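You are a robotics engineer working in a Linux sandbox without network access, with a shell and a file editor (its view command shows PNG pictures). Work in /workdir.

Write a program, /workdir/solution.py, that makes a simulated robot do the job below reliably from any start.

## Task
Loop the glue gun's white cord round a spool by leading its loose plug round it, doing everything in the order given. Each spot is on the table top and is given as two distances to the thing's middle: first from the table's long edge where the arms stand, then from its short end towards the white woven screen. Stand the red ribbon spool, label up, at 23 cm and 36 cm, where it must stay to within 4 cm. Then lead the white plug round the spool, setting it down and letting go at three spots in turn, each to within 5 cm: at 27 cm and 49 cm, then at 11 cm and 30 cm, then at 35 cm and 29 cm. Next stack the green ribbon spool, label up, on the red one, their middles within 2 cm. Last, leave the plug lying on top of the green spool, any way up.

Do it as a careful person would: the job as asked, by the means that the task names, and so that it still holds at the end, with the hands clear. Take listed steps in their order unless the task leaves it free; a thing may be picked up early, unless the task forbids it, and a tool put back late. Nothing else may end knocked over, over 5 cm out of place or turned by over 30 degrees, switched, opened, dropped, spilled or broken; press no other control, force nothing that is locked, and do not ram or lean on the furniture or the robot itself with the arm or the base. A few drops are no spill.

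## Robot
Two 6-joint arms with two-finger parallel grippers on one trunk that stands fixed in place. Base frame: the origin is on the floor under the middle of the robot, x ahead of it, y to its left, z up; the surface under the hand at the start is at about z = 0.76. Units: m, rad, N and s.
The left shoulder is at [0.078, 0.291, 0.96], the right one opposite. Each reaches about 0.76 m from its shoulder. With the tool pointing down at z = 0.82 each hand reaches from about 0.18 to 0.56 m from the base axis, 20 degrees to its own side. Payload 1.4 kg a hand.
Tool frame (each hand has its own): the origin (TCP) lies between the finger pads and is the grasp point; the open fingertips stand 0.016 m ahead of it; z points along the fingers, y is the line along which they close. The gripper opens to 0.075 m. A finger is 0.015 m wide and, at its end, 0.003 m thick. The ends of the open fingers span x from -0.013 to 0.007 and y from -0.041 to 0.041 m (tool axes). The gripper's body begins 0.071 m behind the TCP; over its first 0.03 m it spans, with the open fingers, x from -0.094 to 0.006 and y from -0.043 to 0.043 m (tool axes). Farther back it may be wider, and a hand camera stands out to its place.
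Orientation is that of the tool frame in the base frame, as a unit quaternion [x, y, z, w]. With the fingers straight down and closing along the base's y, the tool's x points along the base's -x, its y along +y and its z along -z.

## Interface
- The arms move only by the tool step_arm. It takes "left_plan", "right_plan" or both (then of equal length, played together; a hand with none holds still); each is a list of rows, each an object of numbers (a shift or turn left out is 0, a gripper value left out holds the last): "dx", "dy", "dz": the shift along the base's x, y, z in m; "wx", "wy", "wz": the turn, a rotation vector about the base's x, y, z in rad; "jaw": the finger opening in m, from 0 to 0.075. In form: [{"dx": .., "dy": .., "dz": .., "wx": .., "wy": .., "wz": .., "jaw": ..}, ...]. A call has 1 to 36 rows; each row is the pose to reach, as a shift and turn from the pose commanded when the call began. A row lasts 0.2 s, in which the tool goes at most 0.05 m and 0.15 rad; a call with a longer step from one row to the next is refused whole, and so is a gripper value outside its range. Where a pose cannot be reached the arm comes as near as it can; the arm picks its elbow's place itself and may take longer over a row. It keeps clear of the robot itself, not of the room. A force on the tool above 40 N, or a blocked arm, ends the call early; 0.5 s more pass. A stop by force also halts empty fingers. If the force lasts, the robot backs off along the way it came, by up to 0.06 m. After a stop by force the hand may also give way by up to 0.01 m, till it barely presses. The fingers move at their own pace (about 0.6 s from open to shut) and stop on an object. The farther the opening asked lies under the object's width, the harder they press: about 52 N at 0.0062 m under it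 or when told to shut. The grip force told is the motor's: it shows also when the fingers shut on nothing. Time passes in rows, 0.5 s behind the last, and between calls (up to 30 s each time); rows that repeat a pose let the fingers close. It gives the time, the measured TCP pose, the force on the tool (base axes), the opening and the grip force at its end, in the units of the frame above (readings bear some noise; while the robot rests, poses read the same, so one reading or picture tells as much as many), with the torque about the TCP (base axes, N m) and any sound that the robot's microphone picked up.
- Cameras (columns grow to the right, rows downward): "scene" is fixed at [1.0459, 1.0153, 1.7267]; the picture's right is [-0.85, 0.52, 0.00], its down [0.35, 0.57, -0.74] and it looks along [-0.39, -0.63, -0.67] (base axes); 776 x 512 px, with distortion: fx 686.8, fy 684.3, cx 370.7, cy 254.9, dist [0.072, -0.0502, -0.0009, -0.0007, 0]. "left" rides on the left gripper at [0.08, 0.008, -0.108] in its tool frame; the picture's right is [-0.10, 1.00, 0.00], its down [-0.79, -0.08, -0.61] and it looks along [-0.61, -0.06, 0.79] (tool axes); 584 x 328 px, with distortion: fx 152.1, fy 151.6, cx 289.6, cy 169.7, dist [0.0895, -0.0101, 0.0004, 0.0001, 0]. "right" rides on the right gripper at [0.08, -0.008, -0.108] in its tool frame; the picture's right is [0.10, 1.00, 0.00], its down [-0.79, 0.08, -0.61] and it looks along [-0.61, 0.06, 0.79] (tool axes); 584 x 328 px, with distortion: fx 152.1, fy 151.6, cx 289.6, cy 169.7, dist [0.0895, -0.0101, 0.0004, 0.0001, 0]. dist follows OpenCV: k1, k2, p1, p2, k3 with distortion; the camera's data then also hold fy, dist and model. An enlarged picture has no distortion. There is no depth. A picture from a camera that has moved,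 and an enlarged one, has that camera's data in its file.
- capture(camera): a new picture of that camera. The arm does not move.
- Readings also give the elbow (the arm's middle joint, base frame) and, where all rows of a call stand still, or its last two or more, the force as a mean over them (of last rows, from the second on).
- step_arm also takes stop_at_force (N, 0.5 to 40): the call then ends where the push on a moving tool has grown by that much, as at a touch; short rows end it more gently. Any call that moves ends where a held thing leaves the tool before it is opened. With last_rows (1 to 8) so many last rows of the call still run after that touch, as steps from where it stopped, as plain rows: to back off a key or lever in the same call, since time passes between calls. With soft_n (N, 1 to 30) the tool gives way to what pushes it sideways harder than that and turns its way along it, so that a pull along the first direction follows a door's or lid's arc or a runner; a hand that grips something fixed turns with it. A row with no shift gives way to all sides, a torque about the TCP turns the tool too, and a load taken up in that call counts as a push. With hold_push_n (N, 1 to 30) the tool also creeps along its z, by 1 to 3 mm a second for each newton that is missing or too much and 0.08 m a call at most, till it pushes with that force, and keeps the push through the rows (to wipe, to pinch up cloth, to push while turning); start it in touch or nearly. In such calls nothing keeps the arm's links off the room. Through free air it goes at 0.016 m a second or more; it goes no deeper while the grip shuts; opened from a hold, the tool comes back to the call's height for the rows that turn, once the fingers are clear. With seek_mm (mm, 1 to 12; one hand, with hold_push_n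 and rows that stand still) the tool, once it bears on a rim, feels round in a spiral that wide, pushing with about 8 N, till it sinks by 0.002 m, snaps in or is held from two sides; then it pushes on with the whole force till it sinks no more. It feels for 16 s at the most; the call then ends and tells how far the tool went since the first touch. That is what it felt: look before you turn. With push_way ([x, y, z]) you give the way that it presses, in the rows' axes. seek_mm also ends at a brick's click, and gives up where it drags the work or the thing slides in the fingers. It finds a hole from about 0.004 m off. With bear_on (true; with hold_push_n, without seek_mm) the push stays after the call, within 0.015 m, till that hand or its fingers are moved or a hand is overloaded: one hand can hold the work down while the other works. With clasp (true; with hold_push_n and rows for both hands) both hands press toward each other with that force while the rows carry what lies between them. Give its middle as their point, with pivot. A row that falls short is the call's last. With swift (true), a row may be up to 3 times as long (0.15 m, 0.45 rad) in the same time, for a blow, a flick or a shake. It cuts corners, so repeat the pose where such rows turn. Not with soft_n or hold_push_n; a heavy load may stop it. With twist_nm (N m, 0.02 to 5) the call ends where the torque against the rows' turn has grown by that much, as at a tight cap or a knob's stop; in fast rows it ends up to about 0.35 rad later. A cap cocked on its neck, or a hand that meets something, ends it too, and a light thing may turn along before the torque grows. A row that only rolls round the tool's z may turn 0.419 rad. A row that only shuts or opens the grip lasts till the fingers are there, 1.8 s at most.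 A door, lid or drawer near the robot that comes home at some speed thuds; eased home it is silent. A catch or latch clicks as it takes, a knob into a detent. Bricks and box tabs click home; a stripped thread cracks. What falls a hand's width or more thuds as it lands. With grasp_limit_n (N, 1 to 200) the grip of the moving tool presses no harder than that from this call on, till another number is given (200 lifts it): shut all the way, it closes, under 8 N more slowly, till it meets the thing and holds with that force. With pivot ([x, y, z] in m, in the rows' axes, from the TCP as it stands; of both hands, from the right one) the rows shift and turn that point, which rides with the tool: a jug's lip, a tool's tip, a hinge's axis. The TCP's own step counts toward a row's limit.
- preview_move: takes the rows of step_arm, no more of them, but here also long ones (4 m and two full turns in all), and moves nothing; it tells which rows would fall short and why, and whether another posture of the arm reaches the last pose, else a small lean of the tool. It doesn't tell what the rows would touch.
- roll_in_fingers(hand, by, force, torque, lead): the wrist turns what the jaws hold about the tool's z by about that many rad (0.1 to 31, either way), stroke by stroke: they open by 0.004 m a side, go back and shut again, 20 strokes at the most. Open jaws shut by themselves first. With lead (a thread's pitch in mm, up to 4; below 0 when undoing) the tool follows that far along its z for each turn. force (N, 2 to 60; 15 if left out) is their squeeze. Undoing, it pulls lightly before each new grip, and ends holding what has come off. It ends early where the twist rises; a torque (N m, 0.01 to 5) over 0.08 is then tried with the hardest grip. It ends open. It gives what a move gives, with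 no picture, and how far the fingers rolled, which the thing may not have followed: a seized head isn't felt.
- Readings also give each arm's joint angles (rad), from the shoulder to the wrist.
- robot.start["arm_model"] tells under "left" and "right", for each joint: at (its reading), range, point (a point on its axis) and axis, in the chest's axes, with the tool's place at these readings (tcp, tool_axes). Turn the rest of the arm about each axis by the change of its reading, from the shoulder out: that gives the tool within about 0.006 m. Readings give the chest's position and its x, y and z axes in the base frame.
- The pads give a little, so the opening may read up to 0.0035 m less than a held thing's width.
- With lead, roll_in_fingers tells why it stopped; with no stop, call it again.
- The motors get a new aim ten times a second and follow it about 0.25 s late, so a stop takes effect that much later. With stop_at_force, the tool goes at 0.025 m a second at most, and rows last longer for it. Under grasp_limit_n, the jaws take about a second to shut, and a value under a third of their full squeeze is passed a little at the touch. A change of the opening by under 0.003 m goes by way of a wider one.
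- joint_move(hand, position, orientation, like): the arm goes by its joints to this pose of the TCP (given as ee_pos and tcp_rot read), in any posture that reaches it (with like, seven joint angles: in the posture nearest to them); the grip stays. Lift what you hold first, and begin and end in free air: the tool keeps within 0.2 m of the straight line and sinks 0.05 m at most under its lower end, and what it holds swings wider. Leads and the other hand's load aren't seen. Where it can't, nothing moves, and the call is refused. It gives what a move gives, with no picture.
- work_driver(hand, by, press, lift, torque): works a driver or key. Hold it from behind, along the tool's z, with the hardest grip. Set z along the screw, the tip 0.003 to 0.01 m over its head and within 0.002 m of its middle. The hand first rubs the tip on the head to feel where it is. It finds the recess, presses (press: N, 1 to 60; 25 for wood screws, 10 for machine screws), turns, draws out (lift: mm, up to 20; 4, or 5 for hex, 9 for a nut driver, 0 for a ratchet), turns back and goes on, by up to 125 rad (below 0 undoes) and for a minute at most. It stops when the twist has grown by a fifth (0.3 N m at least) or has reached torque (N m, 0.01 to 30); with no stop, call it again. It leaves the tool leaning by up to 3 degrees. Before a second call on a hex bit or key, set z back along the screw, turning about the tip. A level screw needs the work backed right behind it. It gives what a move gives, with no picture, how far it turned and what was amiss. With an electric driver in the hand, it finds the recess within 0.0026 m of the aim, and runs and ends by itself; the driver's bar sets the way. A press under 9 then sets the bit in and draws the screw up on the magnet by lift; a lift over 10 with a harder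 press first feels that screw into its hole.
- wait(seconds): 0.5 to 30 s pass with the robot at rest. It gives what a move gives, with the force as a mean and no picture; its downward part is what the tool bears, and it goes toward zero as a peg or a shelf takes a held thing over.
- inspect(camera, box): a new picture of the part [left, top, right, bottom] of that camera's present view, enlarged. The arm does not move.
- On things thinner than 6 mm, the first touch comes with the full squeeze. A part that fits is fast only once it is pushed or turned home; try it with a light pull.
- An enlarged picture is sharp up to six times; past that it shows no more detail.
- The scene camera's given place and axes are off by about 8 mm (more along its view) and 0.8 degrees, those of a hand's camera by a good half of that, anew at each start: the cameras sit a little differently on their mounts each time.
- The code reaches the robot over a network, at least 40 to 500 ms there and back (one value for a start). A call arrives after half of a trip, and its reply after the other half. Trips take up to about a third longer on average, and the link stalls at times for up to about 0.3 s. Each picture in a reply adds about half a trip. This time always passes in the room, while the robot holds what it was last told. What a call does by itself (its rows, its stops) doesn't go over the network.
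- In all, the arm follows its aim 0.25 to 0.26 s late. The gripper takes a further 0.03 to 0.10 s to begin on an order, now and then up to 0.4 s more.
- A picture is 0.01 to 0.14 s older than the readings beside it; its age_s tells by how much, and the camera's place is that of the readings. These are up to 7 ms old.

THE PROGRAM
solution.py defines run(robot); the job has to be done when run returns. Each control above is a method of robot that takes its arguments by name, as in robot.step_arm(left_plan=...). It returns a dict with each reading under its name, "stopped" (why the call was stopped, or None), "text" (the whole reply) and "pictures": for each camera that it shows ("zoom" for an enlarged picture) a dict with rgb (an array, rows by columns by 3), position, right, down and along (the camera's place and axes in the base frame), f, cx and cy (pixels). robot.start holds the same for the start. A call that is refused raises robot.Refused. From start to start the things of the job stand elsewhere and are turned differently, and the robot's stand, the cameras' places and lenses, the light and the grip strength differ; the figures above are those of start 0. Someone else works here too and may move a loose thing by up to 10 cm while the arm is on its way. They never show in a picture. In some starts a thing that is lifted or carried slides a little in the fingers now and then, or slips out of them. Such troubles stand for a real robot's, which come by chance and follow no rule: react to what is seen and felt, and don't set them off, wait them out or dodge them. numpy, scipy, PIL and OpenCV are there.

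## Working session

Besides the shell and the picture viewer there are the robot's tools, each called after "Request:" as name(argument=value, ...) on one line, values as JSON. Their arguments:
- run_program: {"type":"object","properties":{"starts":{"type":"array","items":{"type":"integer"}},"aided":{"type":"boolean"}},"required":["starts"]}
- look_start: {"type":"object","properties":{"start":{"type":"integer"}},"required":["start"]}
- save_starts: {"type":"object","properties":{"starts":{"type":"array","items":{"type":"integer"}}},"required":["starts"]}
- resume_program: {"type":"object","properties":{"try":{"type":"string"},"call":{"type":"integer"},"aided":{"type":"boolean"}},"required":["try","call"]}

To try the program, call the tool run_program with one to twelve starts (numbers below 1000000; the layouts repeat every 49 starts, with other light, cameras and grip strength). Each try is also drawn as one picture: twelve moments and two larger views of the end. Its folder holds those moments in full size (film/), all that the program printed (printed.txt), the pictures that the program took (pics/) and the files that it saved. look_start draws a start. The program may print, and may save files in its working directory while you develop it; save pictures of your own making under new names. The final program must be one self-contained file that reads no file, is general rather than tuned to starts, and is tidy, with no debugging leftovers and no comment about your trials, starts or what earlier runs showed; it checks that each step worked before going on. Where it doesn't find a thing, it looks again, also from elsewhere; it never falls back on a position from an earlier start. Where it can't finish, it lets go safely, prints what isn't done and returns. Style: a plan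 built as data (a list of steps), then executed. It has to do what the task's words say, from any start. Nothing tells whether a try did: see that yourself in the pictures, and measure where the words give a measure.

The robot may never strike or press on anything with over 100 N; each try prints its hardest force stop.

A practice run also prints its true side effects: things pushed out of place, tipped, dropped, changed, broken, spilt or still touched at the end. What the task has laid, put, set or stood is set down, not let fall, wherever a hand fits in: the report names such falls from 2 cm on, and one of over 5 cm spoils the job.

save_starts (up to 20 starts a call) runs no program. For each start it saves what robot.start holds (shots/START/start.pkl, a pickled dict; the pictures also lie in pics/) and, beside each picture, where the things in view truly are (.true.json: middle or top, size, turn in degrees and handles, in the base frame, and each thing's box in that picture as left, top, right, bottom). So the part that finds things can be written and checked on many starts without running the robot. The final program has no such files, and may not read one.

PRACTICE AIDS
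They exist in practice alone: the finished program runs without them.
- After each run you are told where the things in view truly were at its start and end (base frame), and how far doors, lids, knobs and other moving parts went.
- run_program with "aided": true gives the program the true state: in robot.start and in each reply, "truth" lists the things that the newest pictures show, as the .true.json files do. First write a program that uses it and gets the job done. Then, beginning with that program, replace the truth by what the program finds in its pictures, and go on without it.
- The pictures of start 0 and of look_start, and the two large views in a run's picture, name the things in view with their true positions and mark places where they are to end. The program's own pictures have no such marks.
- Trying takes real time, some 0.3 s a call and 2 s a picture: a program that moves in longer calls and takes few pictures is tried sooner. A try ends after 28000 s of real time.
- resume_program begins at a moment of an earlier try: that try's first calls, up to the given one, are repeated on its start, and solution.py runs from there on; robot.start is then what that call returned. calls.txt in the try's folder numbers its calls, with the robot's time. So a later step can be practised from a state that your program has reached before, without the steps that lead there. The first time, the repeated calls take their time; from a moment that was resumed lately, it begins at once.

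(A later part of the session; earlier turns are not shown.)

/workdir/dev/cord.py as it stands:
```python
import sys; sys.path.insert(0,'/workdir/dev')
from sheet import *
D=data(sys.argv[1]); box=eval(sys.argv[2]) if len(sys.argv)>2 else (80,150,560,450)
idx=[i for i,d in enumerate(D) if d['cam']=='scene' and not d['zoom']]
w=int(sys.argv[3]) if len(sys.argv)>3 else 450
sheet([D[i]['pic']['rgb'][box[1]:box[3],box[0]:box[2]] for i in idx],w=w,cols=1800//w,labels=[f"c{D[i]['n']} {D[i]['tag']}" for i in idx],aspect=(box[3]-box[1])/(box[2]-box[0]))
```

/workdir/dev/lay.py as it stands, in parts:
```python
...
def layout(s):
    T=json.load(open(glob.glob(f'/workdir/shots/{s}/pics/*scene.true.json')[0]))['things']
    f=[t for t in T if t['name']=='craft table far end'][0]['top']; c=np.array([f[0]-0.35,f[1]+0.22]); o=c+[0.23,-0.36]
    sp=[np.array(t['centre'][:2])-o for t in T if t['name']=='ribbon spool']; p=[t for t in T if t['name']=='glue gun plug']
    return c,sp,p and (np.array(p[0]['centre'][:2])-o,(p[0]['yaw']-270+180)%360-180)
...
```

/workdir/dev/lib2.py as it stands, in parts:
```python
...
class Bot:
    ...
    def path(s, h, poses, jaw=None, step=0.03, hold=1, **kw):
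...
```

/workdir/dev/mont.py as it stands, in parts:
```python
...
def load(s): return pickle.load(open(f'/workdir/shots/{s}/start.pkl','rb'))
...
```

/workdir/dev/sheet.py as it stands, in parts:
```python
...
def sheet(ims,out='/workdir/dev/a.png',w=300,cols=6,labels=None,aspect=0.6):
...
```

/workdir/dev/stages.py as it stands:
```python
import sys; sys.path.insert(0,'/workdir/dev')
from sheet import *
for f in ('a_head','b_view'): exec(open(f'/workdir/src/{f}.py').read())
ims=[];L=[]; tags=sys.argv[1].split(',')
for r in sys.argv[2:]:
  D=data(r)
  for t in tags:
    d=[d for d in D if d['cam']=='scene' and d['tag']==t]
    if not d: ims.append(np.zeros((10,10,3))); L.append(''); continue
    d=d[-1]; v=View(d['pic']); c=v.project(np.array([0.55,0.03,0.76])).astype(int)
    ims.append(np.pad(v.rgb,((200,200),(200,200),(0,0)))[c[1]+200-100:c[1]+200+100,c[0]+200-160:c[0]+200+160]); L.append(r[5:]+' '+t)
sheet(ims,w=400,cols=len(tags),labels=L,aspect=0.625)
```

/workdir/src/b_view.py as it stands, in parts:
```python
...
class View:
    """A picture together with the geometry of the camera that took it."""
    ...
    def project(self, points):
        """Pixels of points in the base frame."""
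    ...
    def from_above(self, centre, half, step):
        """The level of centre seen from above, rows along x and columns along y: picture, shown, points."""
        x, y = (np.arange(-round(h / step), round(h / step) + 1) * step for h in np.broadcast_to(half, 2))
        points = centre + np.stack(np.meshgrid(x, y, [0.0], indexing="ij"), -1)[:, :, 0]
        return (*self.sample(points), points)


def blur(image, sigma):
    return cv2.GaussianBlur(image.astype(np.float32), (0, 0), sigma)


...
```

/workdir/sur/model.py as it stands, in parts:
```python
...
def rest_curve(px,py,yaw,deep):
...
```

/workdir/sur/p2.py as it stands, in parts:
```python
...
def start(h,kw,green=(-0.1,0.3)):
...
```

Request:
run_program(starts=[17,48,0,45], aided=true)

```text
start 17: the program ran to its end; ended at 115 s after 87 calls; force stops 0; side effects: none; picture: runs/017_start17/film.png
truly, at the start (base frame, m): ribbon spool middle [0.541, -0.031, 0.777], turned -70.0 degrees; craft table far end top [0.6, 0.23, 0.76], turned 0.0 degrees; glue gun plug middle [0.725, -0.005, 0.78], turned -110.0 degrees; craft table top [0.71, -0.5, 0.76], turned 0.0 degrees; ribbon spool middle [0.439, -0.094, 0.777], turned -90.0 degrees; small wooden block middle [0.3, -0.33, 0.765], turned 0.0 degrees; small wooden block middle [0.38, -0.33, 0.765], turned 0.0 degrees; small wooden block middle [0.46, -0.33, 0.765], turned 0.0 degrees; craft adhesive tube middle [0.57, -0.23, 0.771], turned 90.0 degrees; adhesive tube cap middle [0.632, -0.23, 0.779], turned 90.0 degrees; small wooden block middle [0.5, -0.41, 0.765], turned 0.0 degrees; wooden plaque middle [0.6, -0.33, 0.767], turned 0.0 degrees; candle holder middle [0.368, -0.506, 0.822], turned 0.0 degrees
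truly, at the end (base frame, m): ribbon spool middle [0.47, 0.096, 0.777], turned -59.0 degrees; craft table far end top [0.6, 0.23, 0.76], turned 0.0 degrees; glue gun plug middle [0.722, -0.044, 0.78], turned -87.0 degrees; craft table top [0.71, -0.5, 0.76], turned 0.0 degrees; ribbon spool middle [0.48, 0.09, 0.811], turned -74.0 degrees; small wooden block middle [0.3, -0.33, 0.765], turned 0.0 degrees; candle holder middle [0.368, -0.506, 0.822], turned 0.0 degrees; small wooden block middle [0.38, -0.33, 0.765], turned 0.0 degrees; round glass plate middle [0.37, -0.51, 0.762], turned 0.0 degrees; small wooden block middle [0.46, -0.33, 0.765], turned 0.0 degrees; small wooden block middle [0.5, -0.41, 0.765], turned 0.0 degrees; craft adhesive tube middle [0.57, -0.23, 0.771], turned 90.0 degrees; wooden plaque middle [0.6, -0.33, 0.767], turned 0.0 degrees; square base board middle [0.595, -0.47, 0.766], turned 0.0 degrees; adhesive tube cap middle [0.632, -0.23, 0.779], turned 90.0 degrees
truly, parts that move: glue gun stand turns from 0 (shut) to 120 (open) degrees: -0 at the start, -0 to -0 on the way, -0 at the end; glue gun trigger turns from 0 (shut) to 20 (open) degrees: -0 at the start, -0 to -0 on the way, -0 at the end; loaded glue stick slides from 0 (shut) to 134 (open) mm: 0 at the start, 0 to 0 on the way, 0 at the end

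start 48: the program ran to its end; ended at 247 s after 181 calls; force stops 3, the hardest at 40 N; side effects: none; picture: runs/017_start48/film.png
truly, at the start (base frame, m): ribbon spool middle [0.502, -0.005, 0.777], turned -158.0 degrees; craft table far end top [0.55, 0.28, 0.76], turned 0.0 degrees; glue gun plug middle [0.646, 0.033, 0.78], turned -146.0 degrees; craft table top [0.66, -0.45, 0.76], turned 0.0 degrees; ribbon spool middle [0.299, -0.159, 0.777], turned -121.0 degrees; small wooden block middle [0.33, -0.28, 0.765], turned 0.0 degrees; small wooden block middle [0.25, -0.28, 0.765], turned 0.0 degrees; small wooden block middle [0.41, -0.28, 0.765], turned 0.0 degrees; craft adhesive tube middle [0.52, -0.18, 0.771], turned 90.0 degrees; adhesive tube cap middle [0.582, -0.18, 0.779], turned 90.0 degrees; small wooden block middle [0.45, -0.36, 0.765], turned 0.0 degrees; wooden plaque middle [0.55, -0.28, 0.767], turned 0.0 degrees; candle holder middle [0.318, -0.456, 0.822], turned 0.0 degrees; round glass plate middle [0.32, -0.46, 0.762], turned 0.0 degrees; square base board middle [0.545, -0.42, 0.766], turned 0.0 degrees; wooden slat middle [0.723, -0.08, 0.773], turned 90.0 degrees
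truly, at the end (base frame, m): ribbon spool middle [0.431, 0.14, 0.777], turned -147.0 degrees; craft table far end top [0.55, 0.28, 0.76], turned 0.0 degrees; glue gun plug middle [0.446, 0.131, 0.813], turned 28.0 degrees; craft table top [0.66, -0.45, 0.76], turned 0.0 degrees; ribbon spool middle [0.372, 0.373, 0.795], turned -108.0 degrees; small wooden block middle [0.25, -0.28, 0.765], turned 0.0 degrees; small wooden block middle [0.33, -0.28, 0.765], turned 0.0 degrees; candle holder middle [0.318, -0.456, 0.822], turned 0.0 degrees; small wooden block middle [0.41, -0.28, 0.765], turned 0.0 degrees; small wooden block middle [0.45, -0.36, 0.765], turned 0.0 degrees; round glass plate middle [0.32, -0.46, 0.762], turned 0.0 degrees; craft adhesive tube middle [0.52, -0.18, 0.771], turned 90.0 degrees; wooden plaque middle [0.55, -0.28, 0.767], turned 0.0 degrees; square base board middle [0.545, -0.42, 0.766], turned 0.0 degrees; adhesive tube cap middle [0.582, -0.18, 0.779], turned 90.0 degrees; glue gun cord middle [0.529, 0.082, 0.773]
truly, parts that move: glue gun stand turns from 0 (shut) to 120 (open) degrees: -0 at the start, -0 to -0 on the way, -0 at the end; glue gun trigger turns from 0 (shut) to 20 (open) degrees: -0 at the start, -0 to -0 on the way, -0 at the end; loaded glue stick slides from 0 (shut) to 134 (open) mm: 0 at the start, 0 to 0 on the way, 0 at the end; glue gun switch slides from 0 (shut) to 9 (open) mm: 9 at the start, 9 to 9 on the way, 9 at the end

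start 0: the program ran to its end; ended at 223 s after 167 calls; force stops 0; side effects: none; picture: runs/017_start0/film.png
truly, at the start (base frame, m): ribbon spool middle [0.499, -0.042, 0.777], turned 89.0 degrees; craft table far end top [0.55, 0.23, 0.76], turned 0.0 degrees; glue gun plug middle [0.61, -0.019, 0.78], turned 156.0 degrees; craft table top [0.66, -0.5, 0.76], turned 0.0 degrees; ribbon spool middle [0.334, -0.108, 0.777], turned 39.0 degrees; small wooden block middle [0.33, -0.33, 0.765], turned 0.0 degrees; craft adhesive tube middle [0.52, -0.23, 0.771], turned 90.0 degrees; small wooden block middle [0.25, -0.33, 0.765], turned 0.0 degrees; small wooden block middle [0.41, -0.33, 0.765], turned 0.0 degrees; adhesive tube cap middle [0.582, -0.23, 0.779], turned 90.0 degrees; wooden plaque middle [0.55, -0.33, 0.767], turned 0.0 degrees; small wooden block middle [0.45, -0.41, 0.765], turned 0.0 degrees; candle holder middle [0.318, -0.506, 0.822], turned 0.0 degrees; round glass plate middle [0.32, -0.51, 0.762], turned 0.0 degrees; wooden slat middle [0.723, -0.13, 0.773], turned 90.0 degrees
truly, at the end (base frame, m): ribbon spool middle [0.451, 0.102, 0.777], turned 102.0 degrees; craft table far end top [0.55, 0.23, 0.76], turned 0.0 degrees; glue gun plug middle [0.436, 0.115, 0.847], turned 1.0 degrees; craft table top [0.66, -0.5, 0.76], turned 0.0 degrees; ribbon spool middle [0.447, 0.122, 0.811], turned 68.0 degrees; candle holder middle [0.318, -0.506, 0.822], turned 0.0 degrees; small wooden block middle [0.25, -0.33, 0.765], turned 0.0 degrees; small wooden block middle [0.33, -0.33, 0.765], turned 0.0 degrees; small wooden block middle [0.41, -0.33, 0.765], turned 0.0 degrees; round glass plate middle [0.32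, -0.51, 0.762], turned 0.0 degrees; small wooden block middle [0.45, -0.41, 0.765], turned 0.0 degrees; craft adhesive tube middle [0.52, -0.23, 0.771], turned 90.0 degrees; wooden plaque middle [0.55, -0.33, 0.767], turned 0.0 degrees; square base board middle [0.545, -0.47, 0.766], turned 0.0 degrees; adhesive tube cap middle [0.582, -0.23, 0.779], turned 90.0 degrees; paint brush middle [0.562, -0.6, 0.767], turned -17.0 degrees
truly, parts that move: glue gun stand turns from 0 (shut) to 120 (open) degrees: -0 at the start, -0 to -0 on the way, -0 at the end; glue gun trigger turns from 0 (shut) to 20 (open) degrees: -0 at the start, -0 to -0 on the way, -0 at the end; loaded glue stick slides from 0 (shut) to 134 (open) mm: 0 at the start, 0 to 0 on the way, 0 at the end

start 45: the program ran to its end; ended at 210 s after 186 calls; force stops 0; side effects: none; picture: runs/017_start45/film.png
truly, at the start (base frame, m): ribbon spool middle [0.455, -0.03, 0.777], turned 78.0 degrees; craft table far end top [0.55, 0.28, 0.76], turned 0.0 degrees; glue gun plug middle [0.61, -0.012, 0.78], turned -23.0 degrees; craft table top [0.66, -0.45, 0.76], turned 0.0 degrees; ribbon spool middle [0.308, -0.087, 0.777], turned -103.0 degrees; small wooden block middle [0.33, -0.28, 0.765], turned 0.0 degrees; small wooden block middle [0.25, -0.28, 0.765], turned 0.0 degrees; small wooden block middle [0.41, -0.28, 0.765], turned 0.0 degrees; craft adhesive tube middle [0.52, -0.18, 0.771], turned 90.0 degrees; adhesive tube cap middle [0.582, -0.18, 0.779], turned 90.0 degrees; small wooden block middle [0.45, -0.36, 0.765], turned 0.0 degrees; wooden plaque middle [0.55, -0.28, 0.767], turned 0.0 degrees; candle holder middle [0.318, -0.456, 0.822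], turned 0.0 degrees; round glass plate middle [0.32, -0.46, 0.762], turned 0.0 degrees; square base board middle [0.545, -0.42, 0.766], turned 0.0 degrees
truly, at the end (base frame, m): ribbon spool middle [0.432, 0.139, 0.777], turned 94.0 degrees; craft table far end top [0.55, 0.28, 0.76], turned 0.0 degrees; glue gun plug middle [0.368, 0.016, 0.78], turned -1.0 degrees; craft table top [0.66, -0.45, 0.76], turned 0.0 degrees; ribbon spool middle [0.437, 0.135, 0.811], turned -69.0 degrees; craft adhesive tube middle [0.52, -0.18, 0.771], turned 90.0 degrees; adhesive tube cap middle [0.582, -0.18, 0.779], turned 90.0 degrees; wooden slat middle [0.723, -0.08, 0.773], turned 90.0 degrees; glue gun cord middle [0.771, 0.118, 0.738]; glue gun stand middle [0.802, 0.063, 0.778], turned to -0.0 degrees (shut 0.0, open 120.0); small wooden block middle [0.33, -0.28, 0.765], turned 0.0 degrees; small wooden block middle [0.25, -0.28, 0.765], turned 0.0 degrees; small wooden block middle [0.41, -0.28, 0.765], turned 0.0 degrees; hot glue gun middle [0.821, 0.131, 0.792], turned 74.0 degrees; glue gun trigger middle [0.823, 0.136, 0.812], turned to -0.0 degrees (shut 0.0, open 20.0); wooden plaque middle [0.55, -0.28, 0.767], turned 0.0 degrees
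truly, parts that move: glue gun stand turns from 0 (shut) to 120 (open) degrees: -0 at the start, -0 to -0 on the way, -0 at the end; glue gun trigger turns from 0 (shut) to 20 (open) degrees: -0 at the start, -0 to -0 on the way, -0 at the end; loaded glue stick slides from 0 (shut) to 134 (open) mm: 0 at the start, 0 to 0 on the way, 0 at the end
```

```bash
cd /workdir && cat > dev/br2.py <<'EOF'
import sys,re,numpy as np
np.set_printoptions(precision=1,suppress=True)
for run in sys.argv[1:]:
    print('==',run); o=None; out=[]; txt=0
    for l in open(run+'/log.txt').read().split('\n'):
        if l.startswith('origin'): o=np.array(l[l.index('[')+1:l.index(']')].split(),float)
        m=re.match(r'(\S+) plug (\[.*?\]) (\S+) (\S+) (\[.*?\]\]|\[\])',l)
        if m:
            p=(np.array(eval(m[2]))-o)*100; sp=[(np.array(s)-o)*100 for s in eval(m[5])]; sp=[s for s in sp if np.hypot(*s[:2])<15]
            out.append(f"{m[1]}({p[0]:.0f},{p[1]:.0f},{p[2]:.0f} {(float(m[3])-270+180)%360-180:.0f}/{m[4]})"+('' if '.' in m[1] else ''.join(f'<{s[0]:.1f},{s[1]:.1f}>' for s in sp)+' c'+l.split()[-1]))
            if '.' not in m[1]: print(*out); out=[]
        elif 'TEXT' in l:
            if not txt: out.append('!'+re.sub(r'.*row \d+: ','',l)[:34])
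            txt=1; continue
        elif 'STOP' in l: out.append('!'+l[17:50])
        elif '  opening 0.0 ' in l: out.append('MISS')
        elif 'UNFIN' in l: out.append(l)
        elif '  plan' in l: out.append(l[7]+'%.1f'%float(l.split()[2])+re.sub(r'[. ]+',' ',l[l.index('['):]))
        txt=0
    print(*out)
EOF
python3 dev/br2.py runs/017_start{17,48,0,45}; python3 dev/stages.py swept,s2,s3.2,s3,end runs/017_start{48,0,45}
```

```text
== runs/017_start17
start(24,-10,2 -20/3)<6.1,-12.1> c2
l3.1[-63 17 -23 -0 ] r5.6[-63 -0 29 86 ] s1.1(2,-14,4 -29/22) s1.2(4,-13,3 -28/21) s1(24,-13,2 3/2)<-1.0,0.6><0.0,0.0> c86
linf[ -69 -29 -46 -138 ] UNFINISHED reach
== runs/017_start48
start(22,-11,2 -56/0) c2
l0.4[-52 -0 -0 17 ] r8.0[-57 29 17 138 ] s1.1(1,-13,4 -43/2) s1.2(4,-13,3 -38/1) s1(7,-14,2 -33/19)<0.1,0.0><-5.1,-7.6> c73
l0.1[-17 -0 -0 -0 ] s2.1(-4,-12,3 -41/19) swept(-13,-6,3 -71/20)<0.1,0.0><-9.6,0.1> c92
s2.2(-11,-21,12 -86/15) !stopped in row 9 (left hand): the s2.3(-10,-18,12 -125/35) s2.4(-12,6,3 -123/35) !stopped in row 1 (left hand): the s2(-12,6,2 -143/63)<0.1,0.0> c118
l0.0[ 0 -0 -0 -0 ] !stopped in row 3 (left hand): the s3.1(-10,12,3 168/63) s3.2(-4,14,4 119/63) s3.3(2,12,4 129/63) s3(2,13,2 155/63)<0.1,0.0> c150
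l0.0[ 0 -0 -0 -0 ] end.1(2,10,10 137/64) end.2(-2,-3,11 96/64) end.3(0,-1,10 114/64) end(2,-1,5 118/56)<0.1,0.0> c180

== runs/017_start0
start(18,-11,2 -114/1)<6.9,-13.2> c2
l4.2[-52 23 11 103 ] r0.3[46 -0 -0 -0 ] s1.1(2,-15,4 -117/0) s1.2(4,-14,3 -116/1) s1(5,-13,2 -102/2)<0.6,-1.5><0.3,0.6> c71
l0.4[-6 -0 -0 9 ] s2.1(-5,-13,2 -108/3) !the arm would meet the other arm;  swept(-14,-6,3 -136/1)<0.6,-1.5><0.3,0.6> c89
s2.2(-14,-6,3 -136/1) s2.3(-14,1,4 175/4) s2.4(-13,6,3 172/4) s2(-12,7,2 -163/8)<0.6,-1.5><0.3,0.6> c111
l0.0[ 0 -0 -0 -0 ] s3.1(-10,12,3 147/5) s3.2(-4,14,3 97/3) s3.3(2,12,3 106/4) s3(3,15,2 130/26)<2.0,1.2><1.6,3.1> c138
l0.0[ 0 -0 -0 -0 ] end.1(2,11,9 112/22) end.2(-1,-2,10 72/21) end.3(1,1,10 90/22) end(1,3,9 91/61)<2.1,1.2><1.7,3.2> c166

== runs/017_start45
start(18,-15,2 67/0) c2
l4.0[57 29 -0 86 ] r0.3[-46 -0 -0 -0 ] s1.1(2,-15,4 70/2) s1.2(4,-13,3 70/1) s1(5,-13,2 67/11)<0.2,-0.1><0.7,-0.5> c73
l0.0[ 6 -0 -0 -0 ] s2.1(-5,-13,3 58/10) !the arm would meet the other arm;  swept(-13,-6,3 28/11)<0.2,-0.1><0.7,-0.5> c90
!the arm can't take that pose from  s2.2(-13,-6,3 28/11) !the arm would meet the other arm;  s2.3(-13,-6,3 27/10) !the arm would meet the other arm;  s2.4(-13,-6,3 27/10) !the arm would meet the other arm;  !the arm would meet the other arm;  !the arm would meet the other arm;  !the arm would meet the other arm;  !the arm would meet the other arm;  !the arm would meet the other arm;  !the arm would meet the other arm;  !the arm would meet the other arm;  !the arm would meet the other arm;  !the arm would meet the other arm;  s2(-10,-9,2 57/9)<0.2,-0.1><0.7,-0.5> c114
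l0.0[ 0 -0 -0 -0 ] !the arm would meet the other arm;  !the arm would meet the other arm;  !the arm would meet the other arm;  MISS !the arm would meet the other arm;  l0.0[ 0 -0 -0 -0 ] !the arm would meet the other arm;  !the arm would meet the other arm;  s3.1(-11,-9,3 56/9) !the arm would meet the other arm;  s3.2(-11,-9,3 56/9) !the arm would meet the other arm;  s3.3(-11,-9,3 56/9) !the arm would meet the other arm;  !the arm would meet the other arm;  s3(-10,-9,2 60/9)<0.2,-0.1><0.7,-0.5> c156
l0.0[ 0 -0 -0 -0 ] !the arm would meet the other arm;  !the arm would meet the other arm;  !the arm would meet the other arm;  end.1(-10,-9,7 61/9) !the arm would meet the other arm;  end.2(-10,-9,7 61/9) !the arm would meet the other arm;  end.3(-10,-9,7 61/9) !the arm would meet the other arm;  !the arm would meet the other arm;  end(-6,-12,2 89/9)<0.2,-0.1><0.7,-0.5> c185
```

View /workdir/dev/a.png

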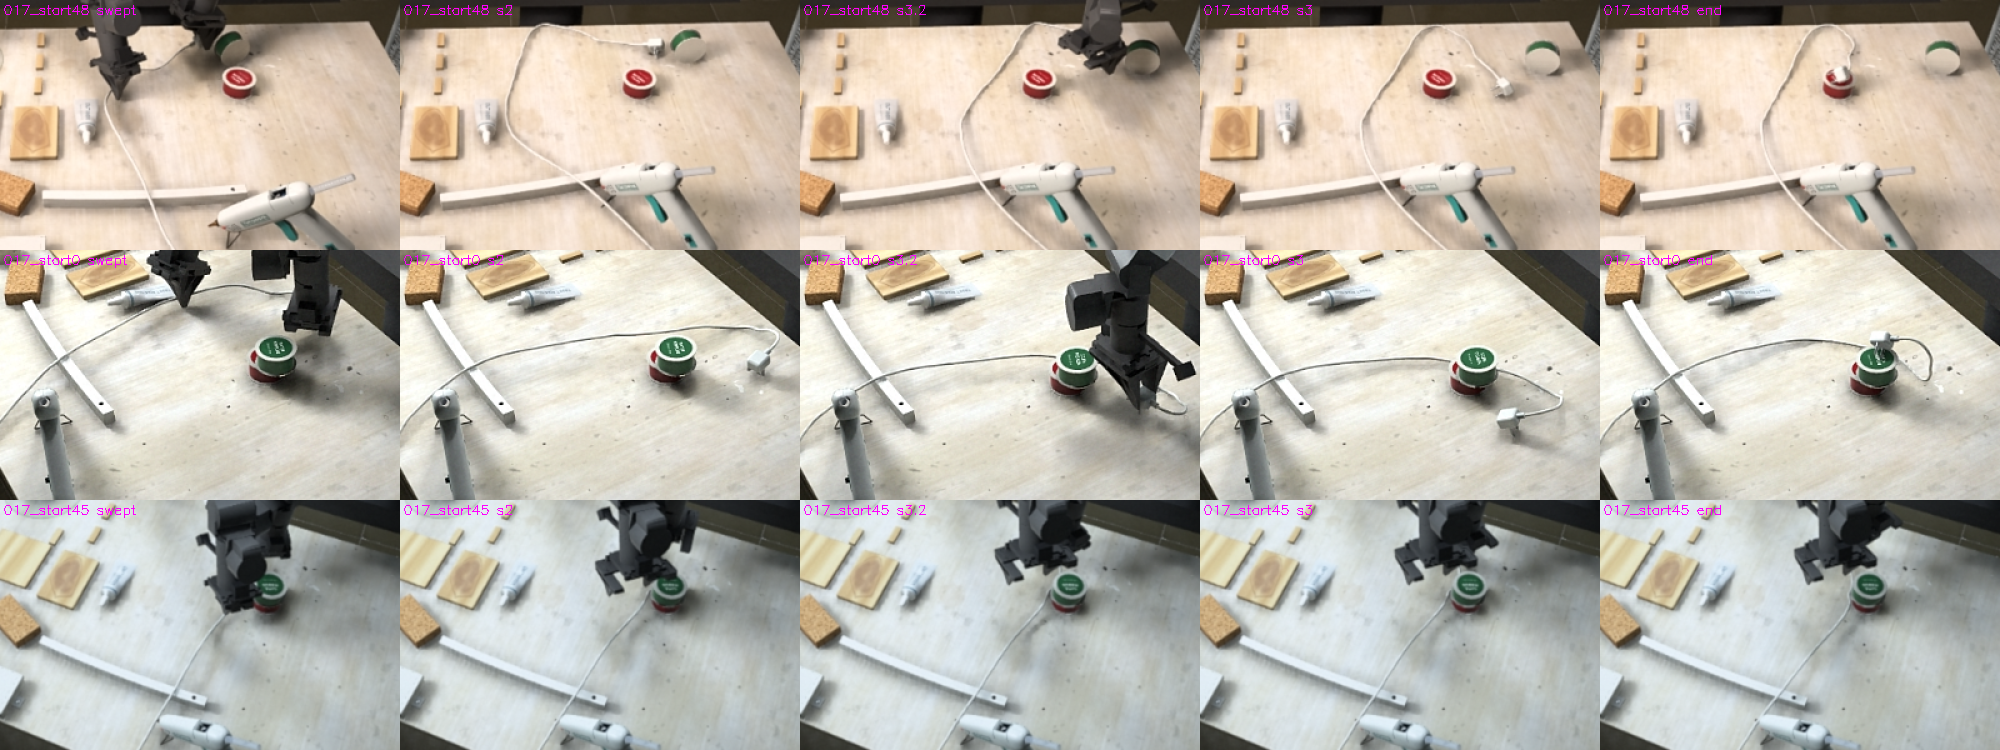

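```bash
cd /workdir && grep -n -A12 '^swept' runs/017_start48/log.txt | cut -c1-230; sed -n 88,102p runs/017_start48/calls.txt | cut -c1-200; python3 dev/cord.py runs/017_start48 "(100,100,700,500)" 450
```

```text
53:swept plug [0.304, 0.083, 0.791] -161.0 20 [[0.431, 0.14, 0.777], [0.334, 0.141, 0.795]] [([0.723, -0.08, 0.773], 90.0)] call 92
54-s2.2 plug [0.32, -0.074, 0.879] -176.0 15 [[0.431, 0.14, 0.777], [0.334, 0.141, 0.795]] [] call 96
55-   STOP step_arm stopped in row 9 (left hand): the force on the tool passed its limit at 40 N (the readings are from after the stop); the commanded pose is now the measured one
56-s2.3 plug [0.331, -0.038, 0.882] 145.0 35 [[0.431, 0.14, 0.777], [0.334, 0.141, 0.795]] [] call 98
57-s2.4 plug [0.306, 0.204, 0.788] 147.0 35 [[0.431, 0.14, 0.777], [0.329, 0.267, 0.795]] [] call 100
58-  down 0.0043 0.0003 0.005
59-  down 0.0035 0.0008 0.0018
60-  down -0.0012 0.0047 0.0025
61-  down -0.0049 0.0037 0.0022
62-  down -0.0071 0.0022 0.0004
63-  down -0.0078 0.0007 -0.0029
64-  down -0.0083 0.0005 -0.0064
65-  down -0.0087 0.0004 -0.01
88 122.0 s step_arm
89 126.9 s step_arm
90 128.8 s step_arm
91 134.4 s step_arm
92 134.5 s capture
93 137.1 s step_arm
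94 140.2 s step_arm
95 141.3 s step_arm
96 141.4 s capture
97 144.2 s step_arm
98 144.4 s capture
99 149.0 s step_arm
100 149.2 s capture
101 150.4 s step_arm
102 151.4 s step_arm
```

View /workdir/dev/a.png

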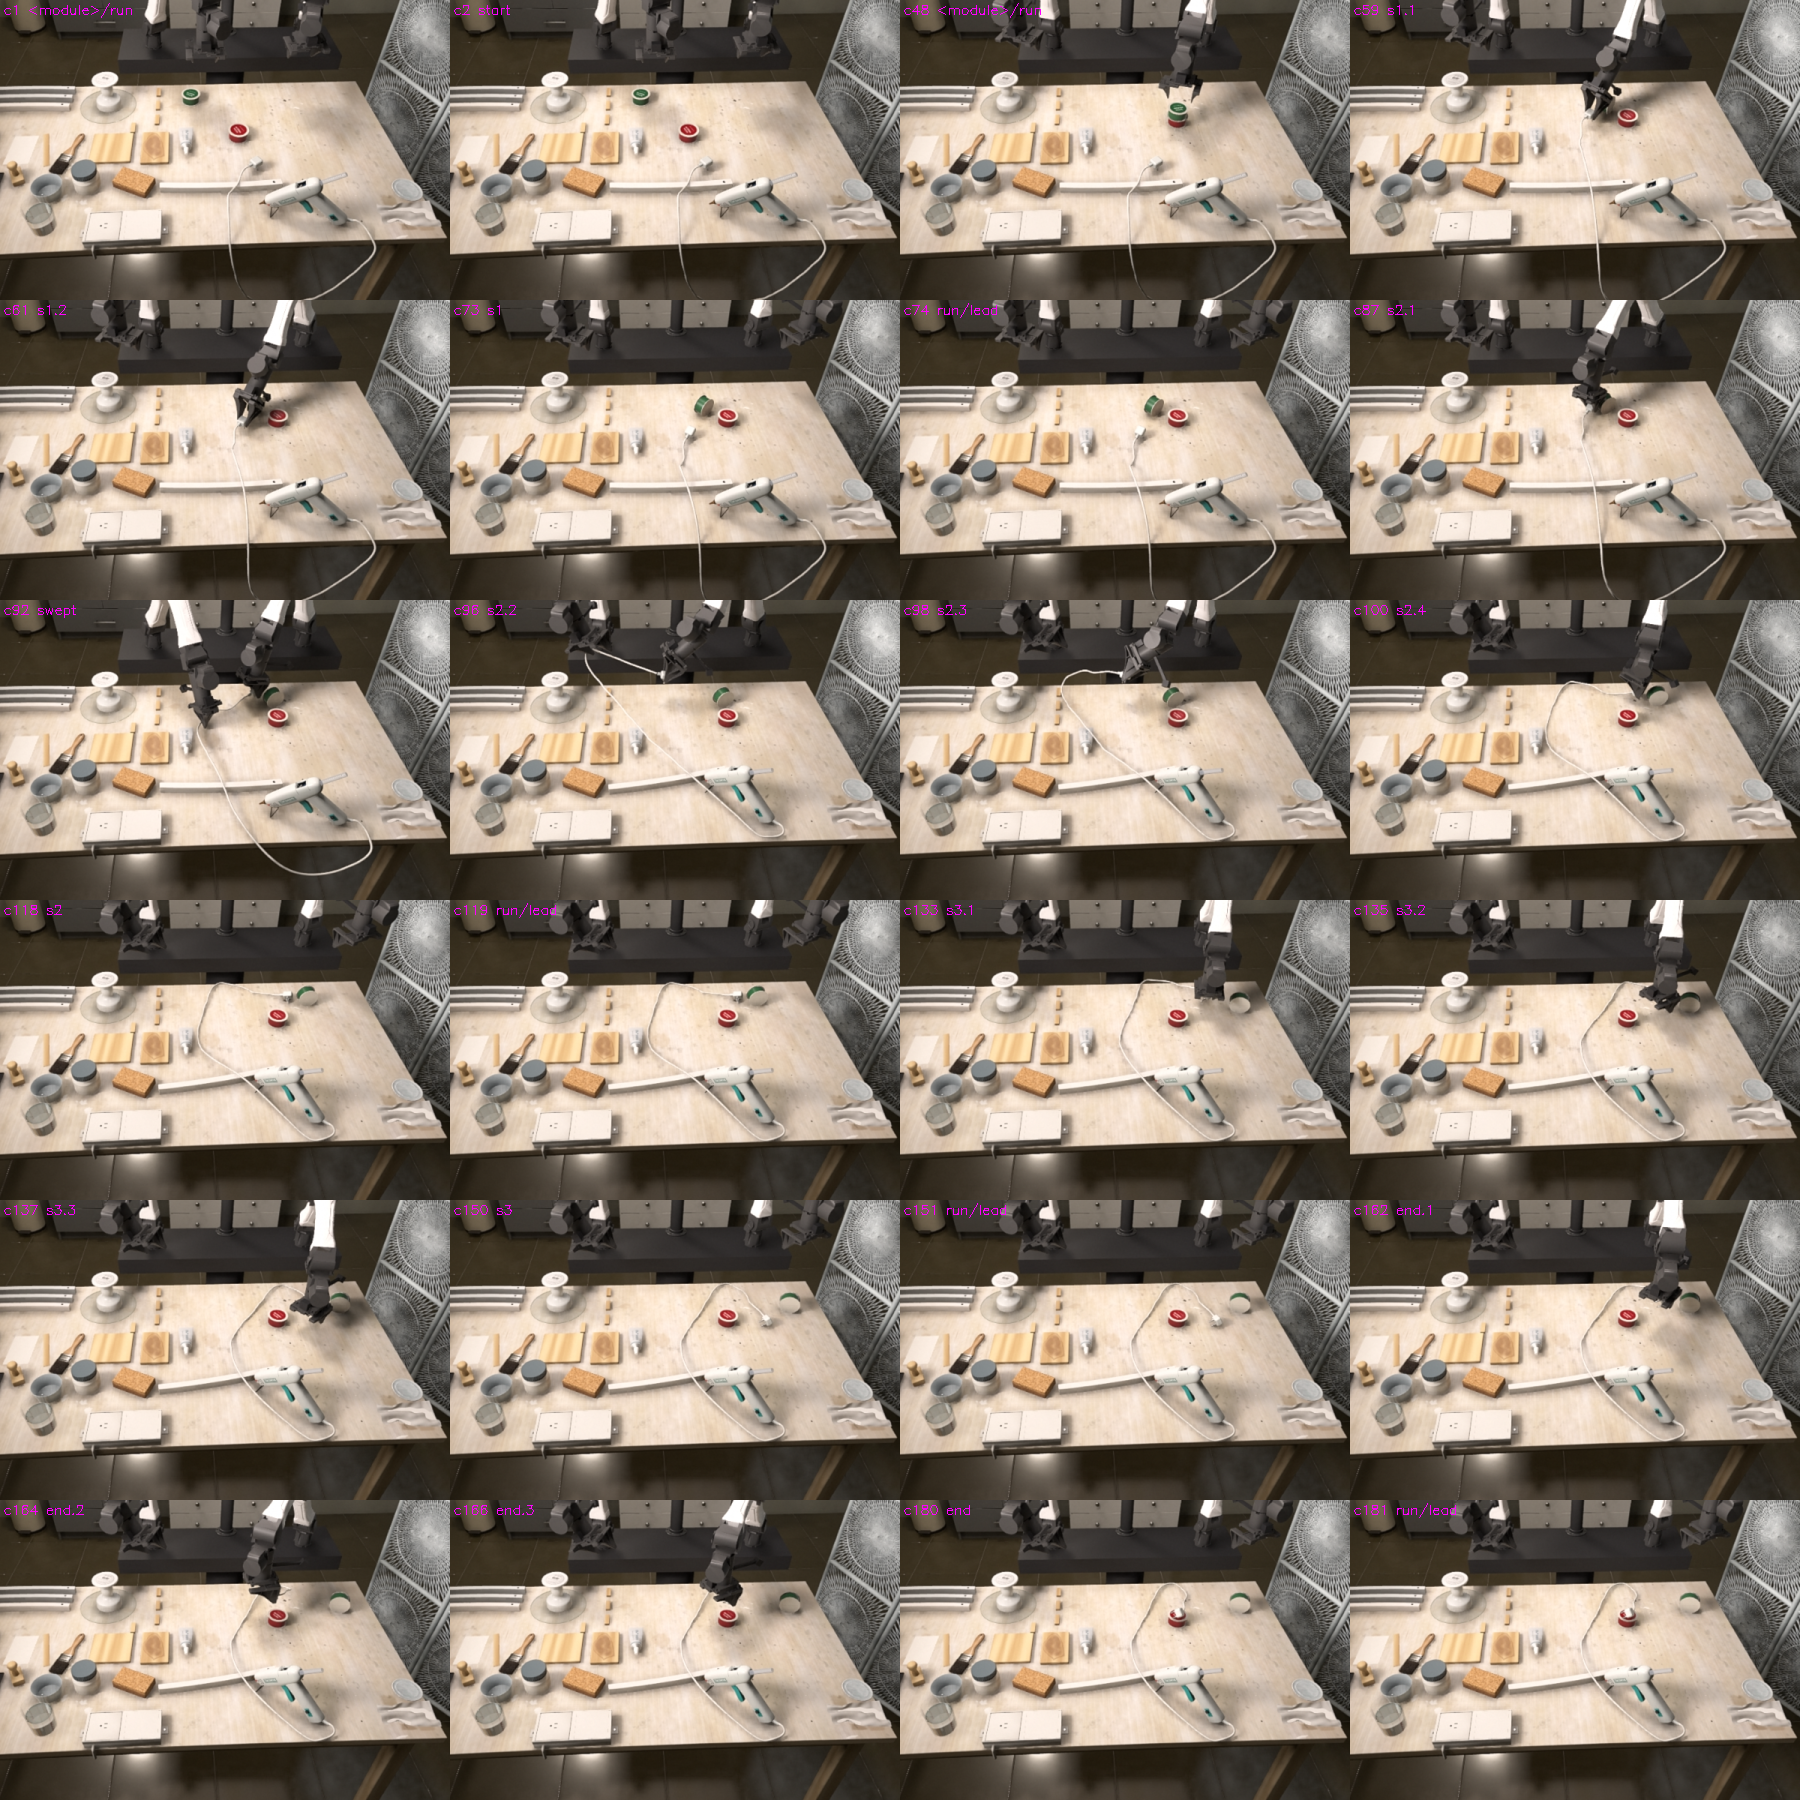

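```bash
cd /workdir && cat > dev/cam.py <<'EOF'
import sys; sys.path.insert(0,'/workdir/dev')
from sheet import *; from lay import layout
import json,glob
from scipy.optimize import least_squares
for f in ('a_head','b_view'): exec(open(f'/workdir/src/{f}.py').read())
def scene(s):
    """scene view of a layout with its pose corrected by the true boxes; origin"""
    S=pickle.load(open(f'/workdir/shots/{s}/start.pkl','rb')); v=View(S['pictures']['scene'])
    T=[t for t in json.load(open(glob.glob(f'/workdir/shots/{s}/pics/*scene.true.json')[0]))['things'] if 'box' in t and 'centre' in t and max(t['size'])<0.15 and t['name']!='glue gun cord']
    P=np.array([t['centre'] for t in T]); U=np.array([[(t['box'][0]+t['box'][2])/2,(t['box'][1]+t['box'][3])/2] for t in T]); a0,p0=v.axes.copy(),v.position.copy()
    def res(x):
        v.axes=a0@Rotation.from_rotvec(x[:3]).as_matrix(); v.position=p0+x[3:]
        return np.r_[(v.project(P)-U).ravel(),x[3:]/0.01,x[:3]/0.03]
    r=least_squares(res,np.zeros(6),loss='soft_l1'); res(r.x)
    return v,np.r_[layout(s)[0]+[0.23,-0.36],0.76]
if __name__=='__main__':
    ims=[];L=[]
    for s in [37,5,44,0,46,48,3,10,41,45,11,33,13,9,19]:
        v,o=scene(s); im=v.from_above(o+[0.3,-0.1,0.02],(0.22,0.14),0.001)[0]; g=im.mean(2); g=128+5*(g-blur(g,8)); ims.append(np.rot90(g)); L.append(f'{s} h{layout(s)[2][1]:.0f} cam{(v.position-o).round(1)}')
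    sheet(ims,w=360,cols=5,labels=L,aspect=0.64)
EOF
python3 dev/cam.py
```

```text
(no output)
```

View /workdir/dev/a.png

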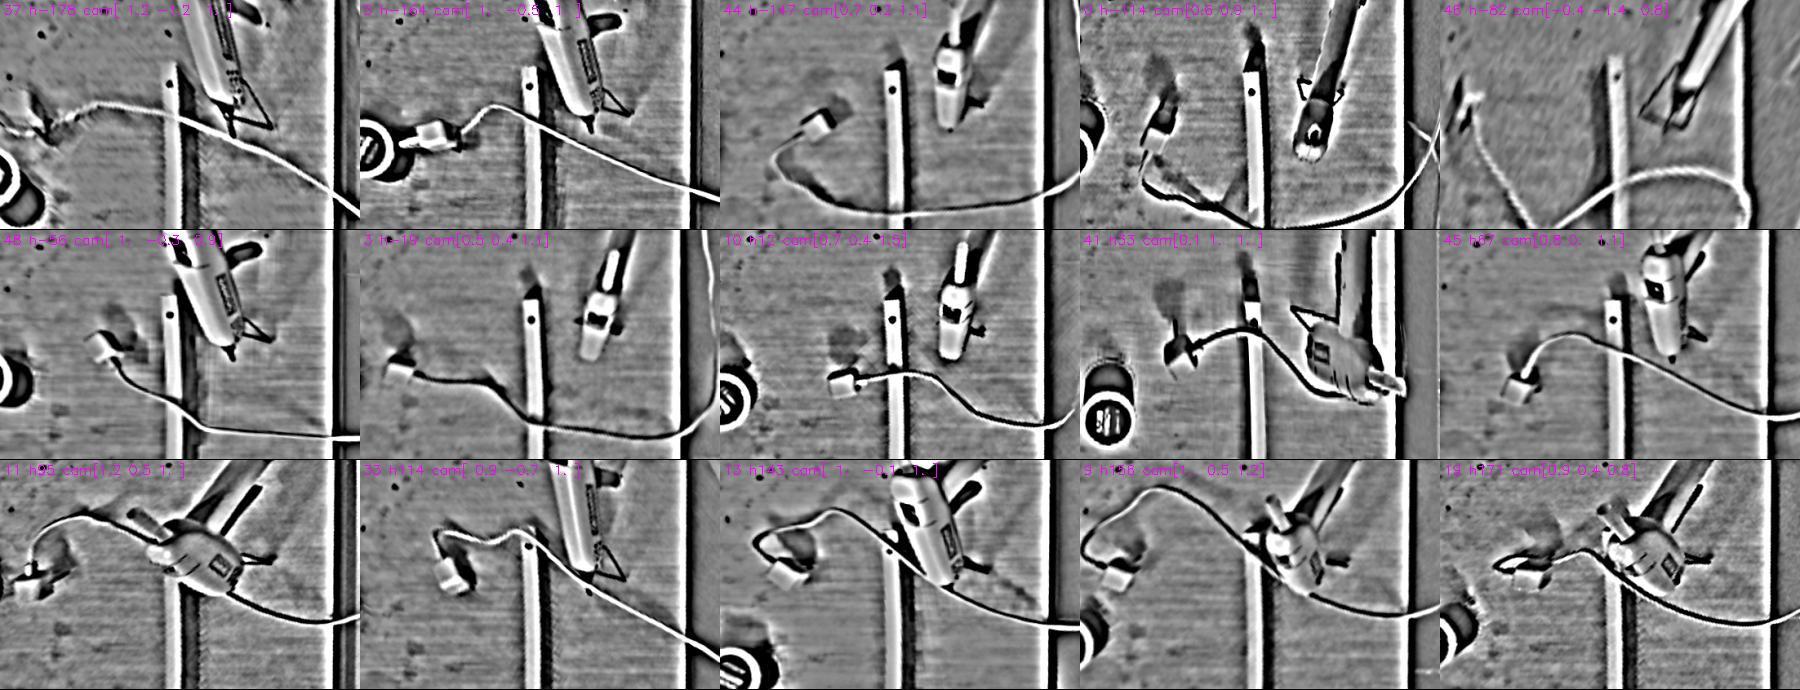

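```bash
cd /workdir && cat > dev/t.py <<'EOF'
from cam import *
sys.path.insert(0,'/workdir/sur')
from model import rest_curve
ims=[];L=[]
for s in [48,45,13,5,33,11,9,0,46,41,37,3]:
    v,o=scene(s); c,sp,(p,h)=layout(s); P,q=rest_curve(*p,h+270,0.26); u=v.project(q+o); im=v.rgb.astype(np.uint8).copy()
    im=np.ascontiguousarray(np.pad(im,((300,300),(300,300),(0,0)))); m=v.project(o+[0.42,0,-0.08]).astype(int)+300
    im=cv2.resize(im[m[1]-130:m[1]+130,m[0]-170:m[0]+170],None,fx=2,fy=2,interpolation=cv2.INTER_CUBIC)
    for a in (u+300-m+[170,130])[::12]: cv2.circle(im,tuple((a*2).astype(int).tolist()),2,(255,0,0),-1)
    ims.append(im); L.append(f'{s} {(v.position-o).round(1)}')
sheet(ims,w=420,cols=4,labels=L,aspect=0.76)
EOF
cd dev && python3 t.py
```

```text
(no output)
```

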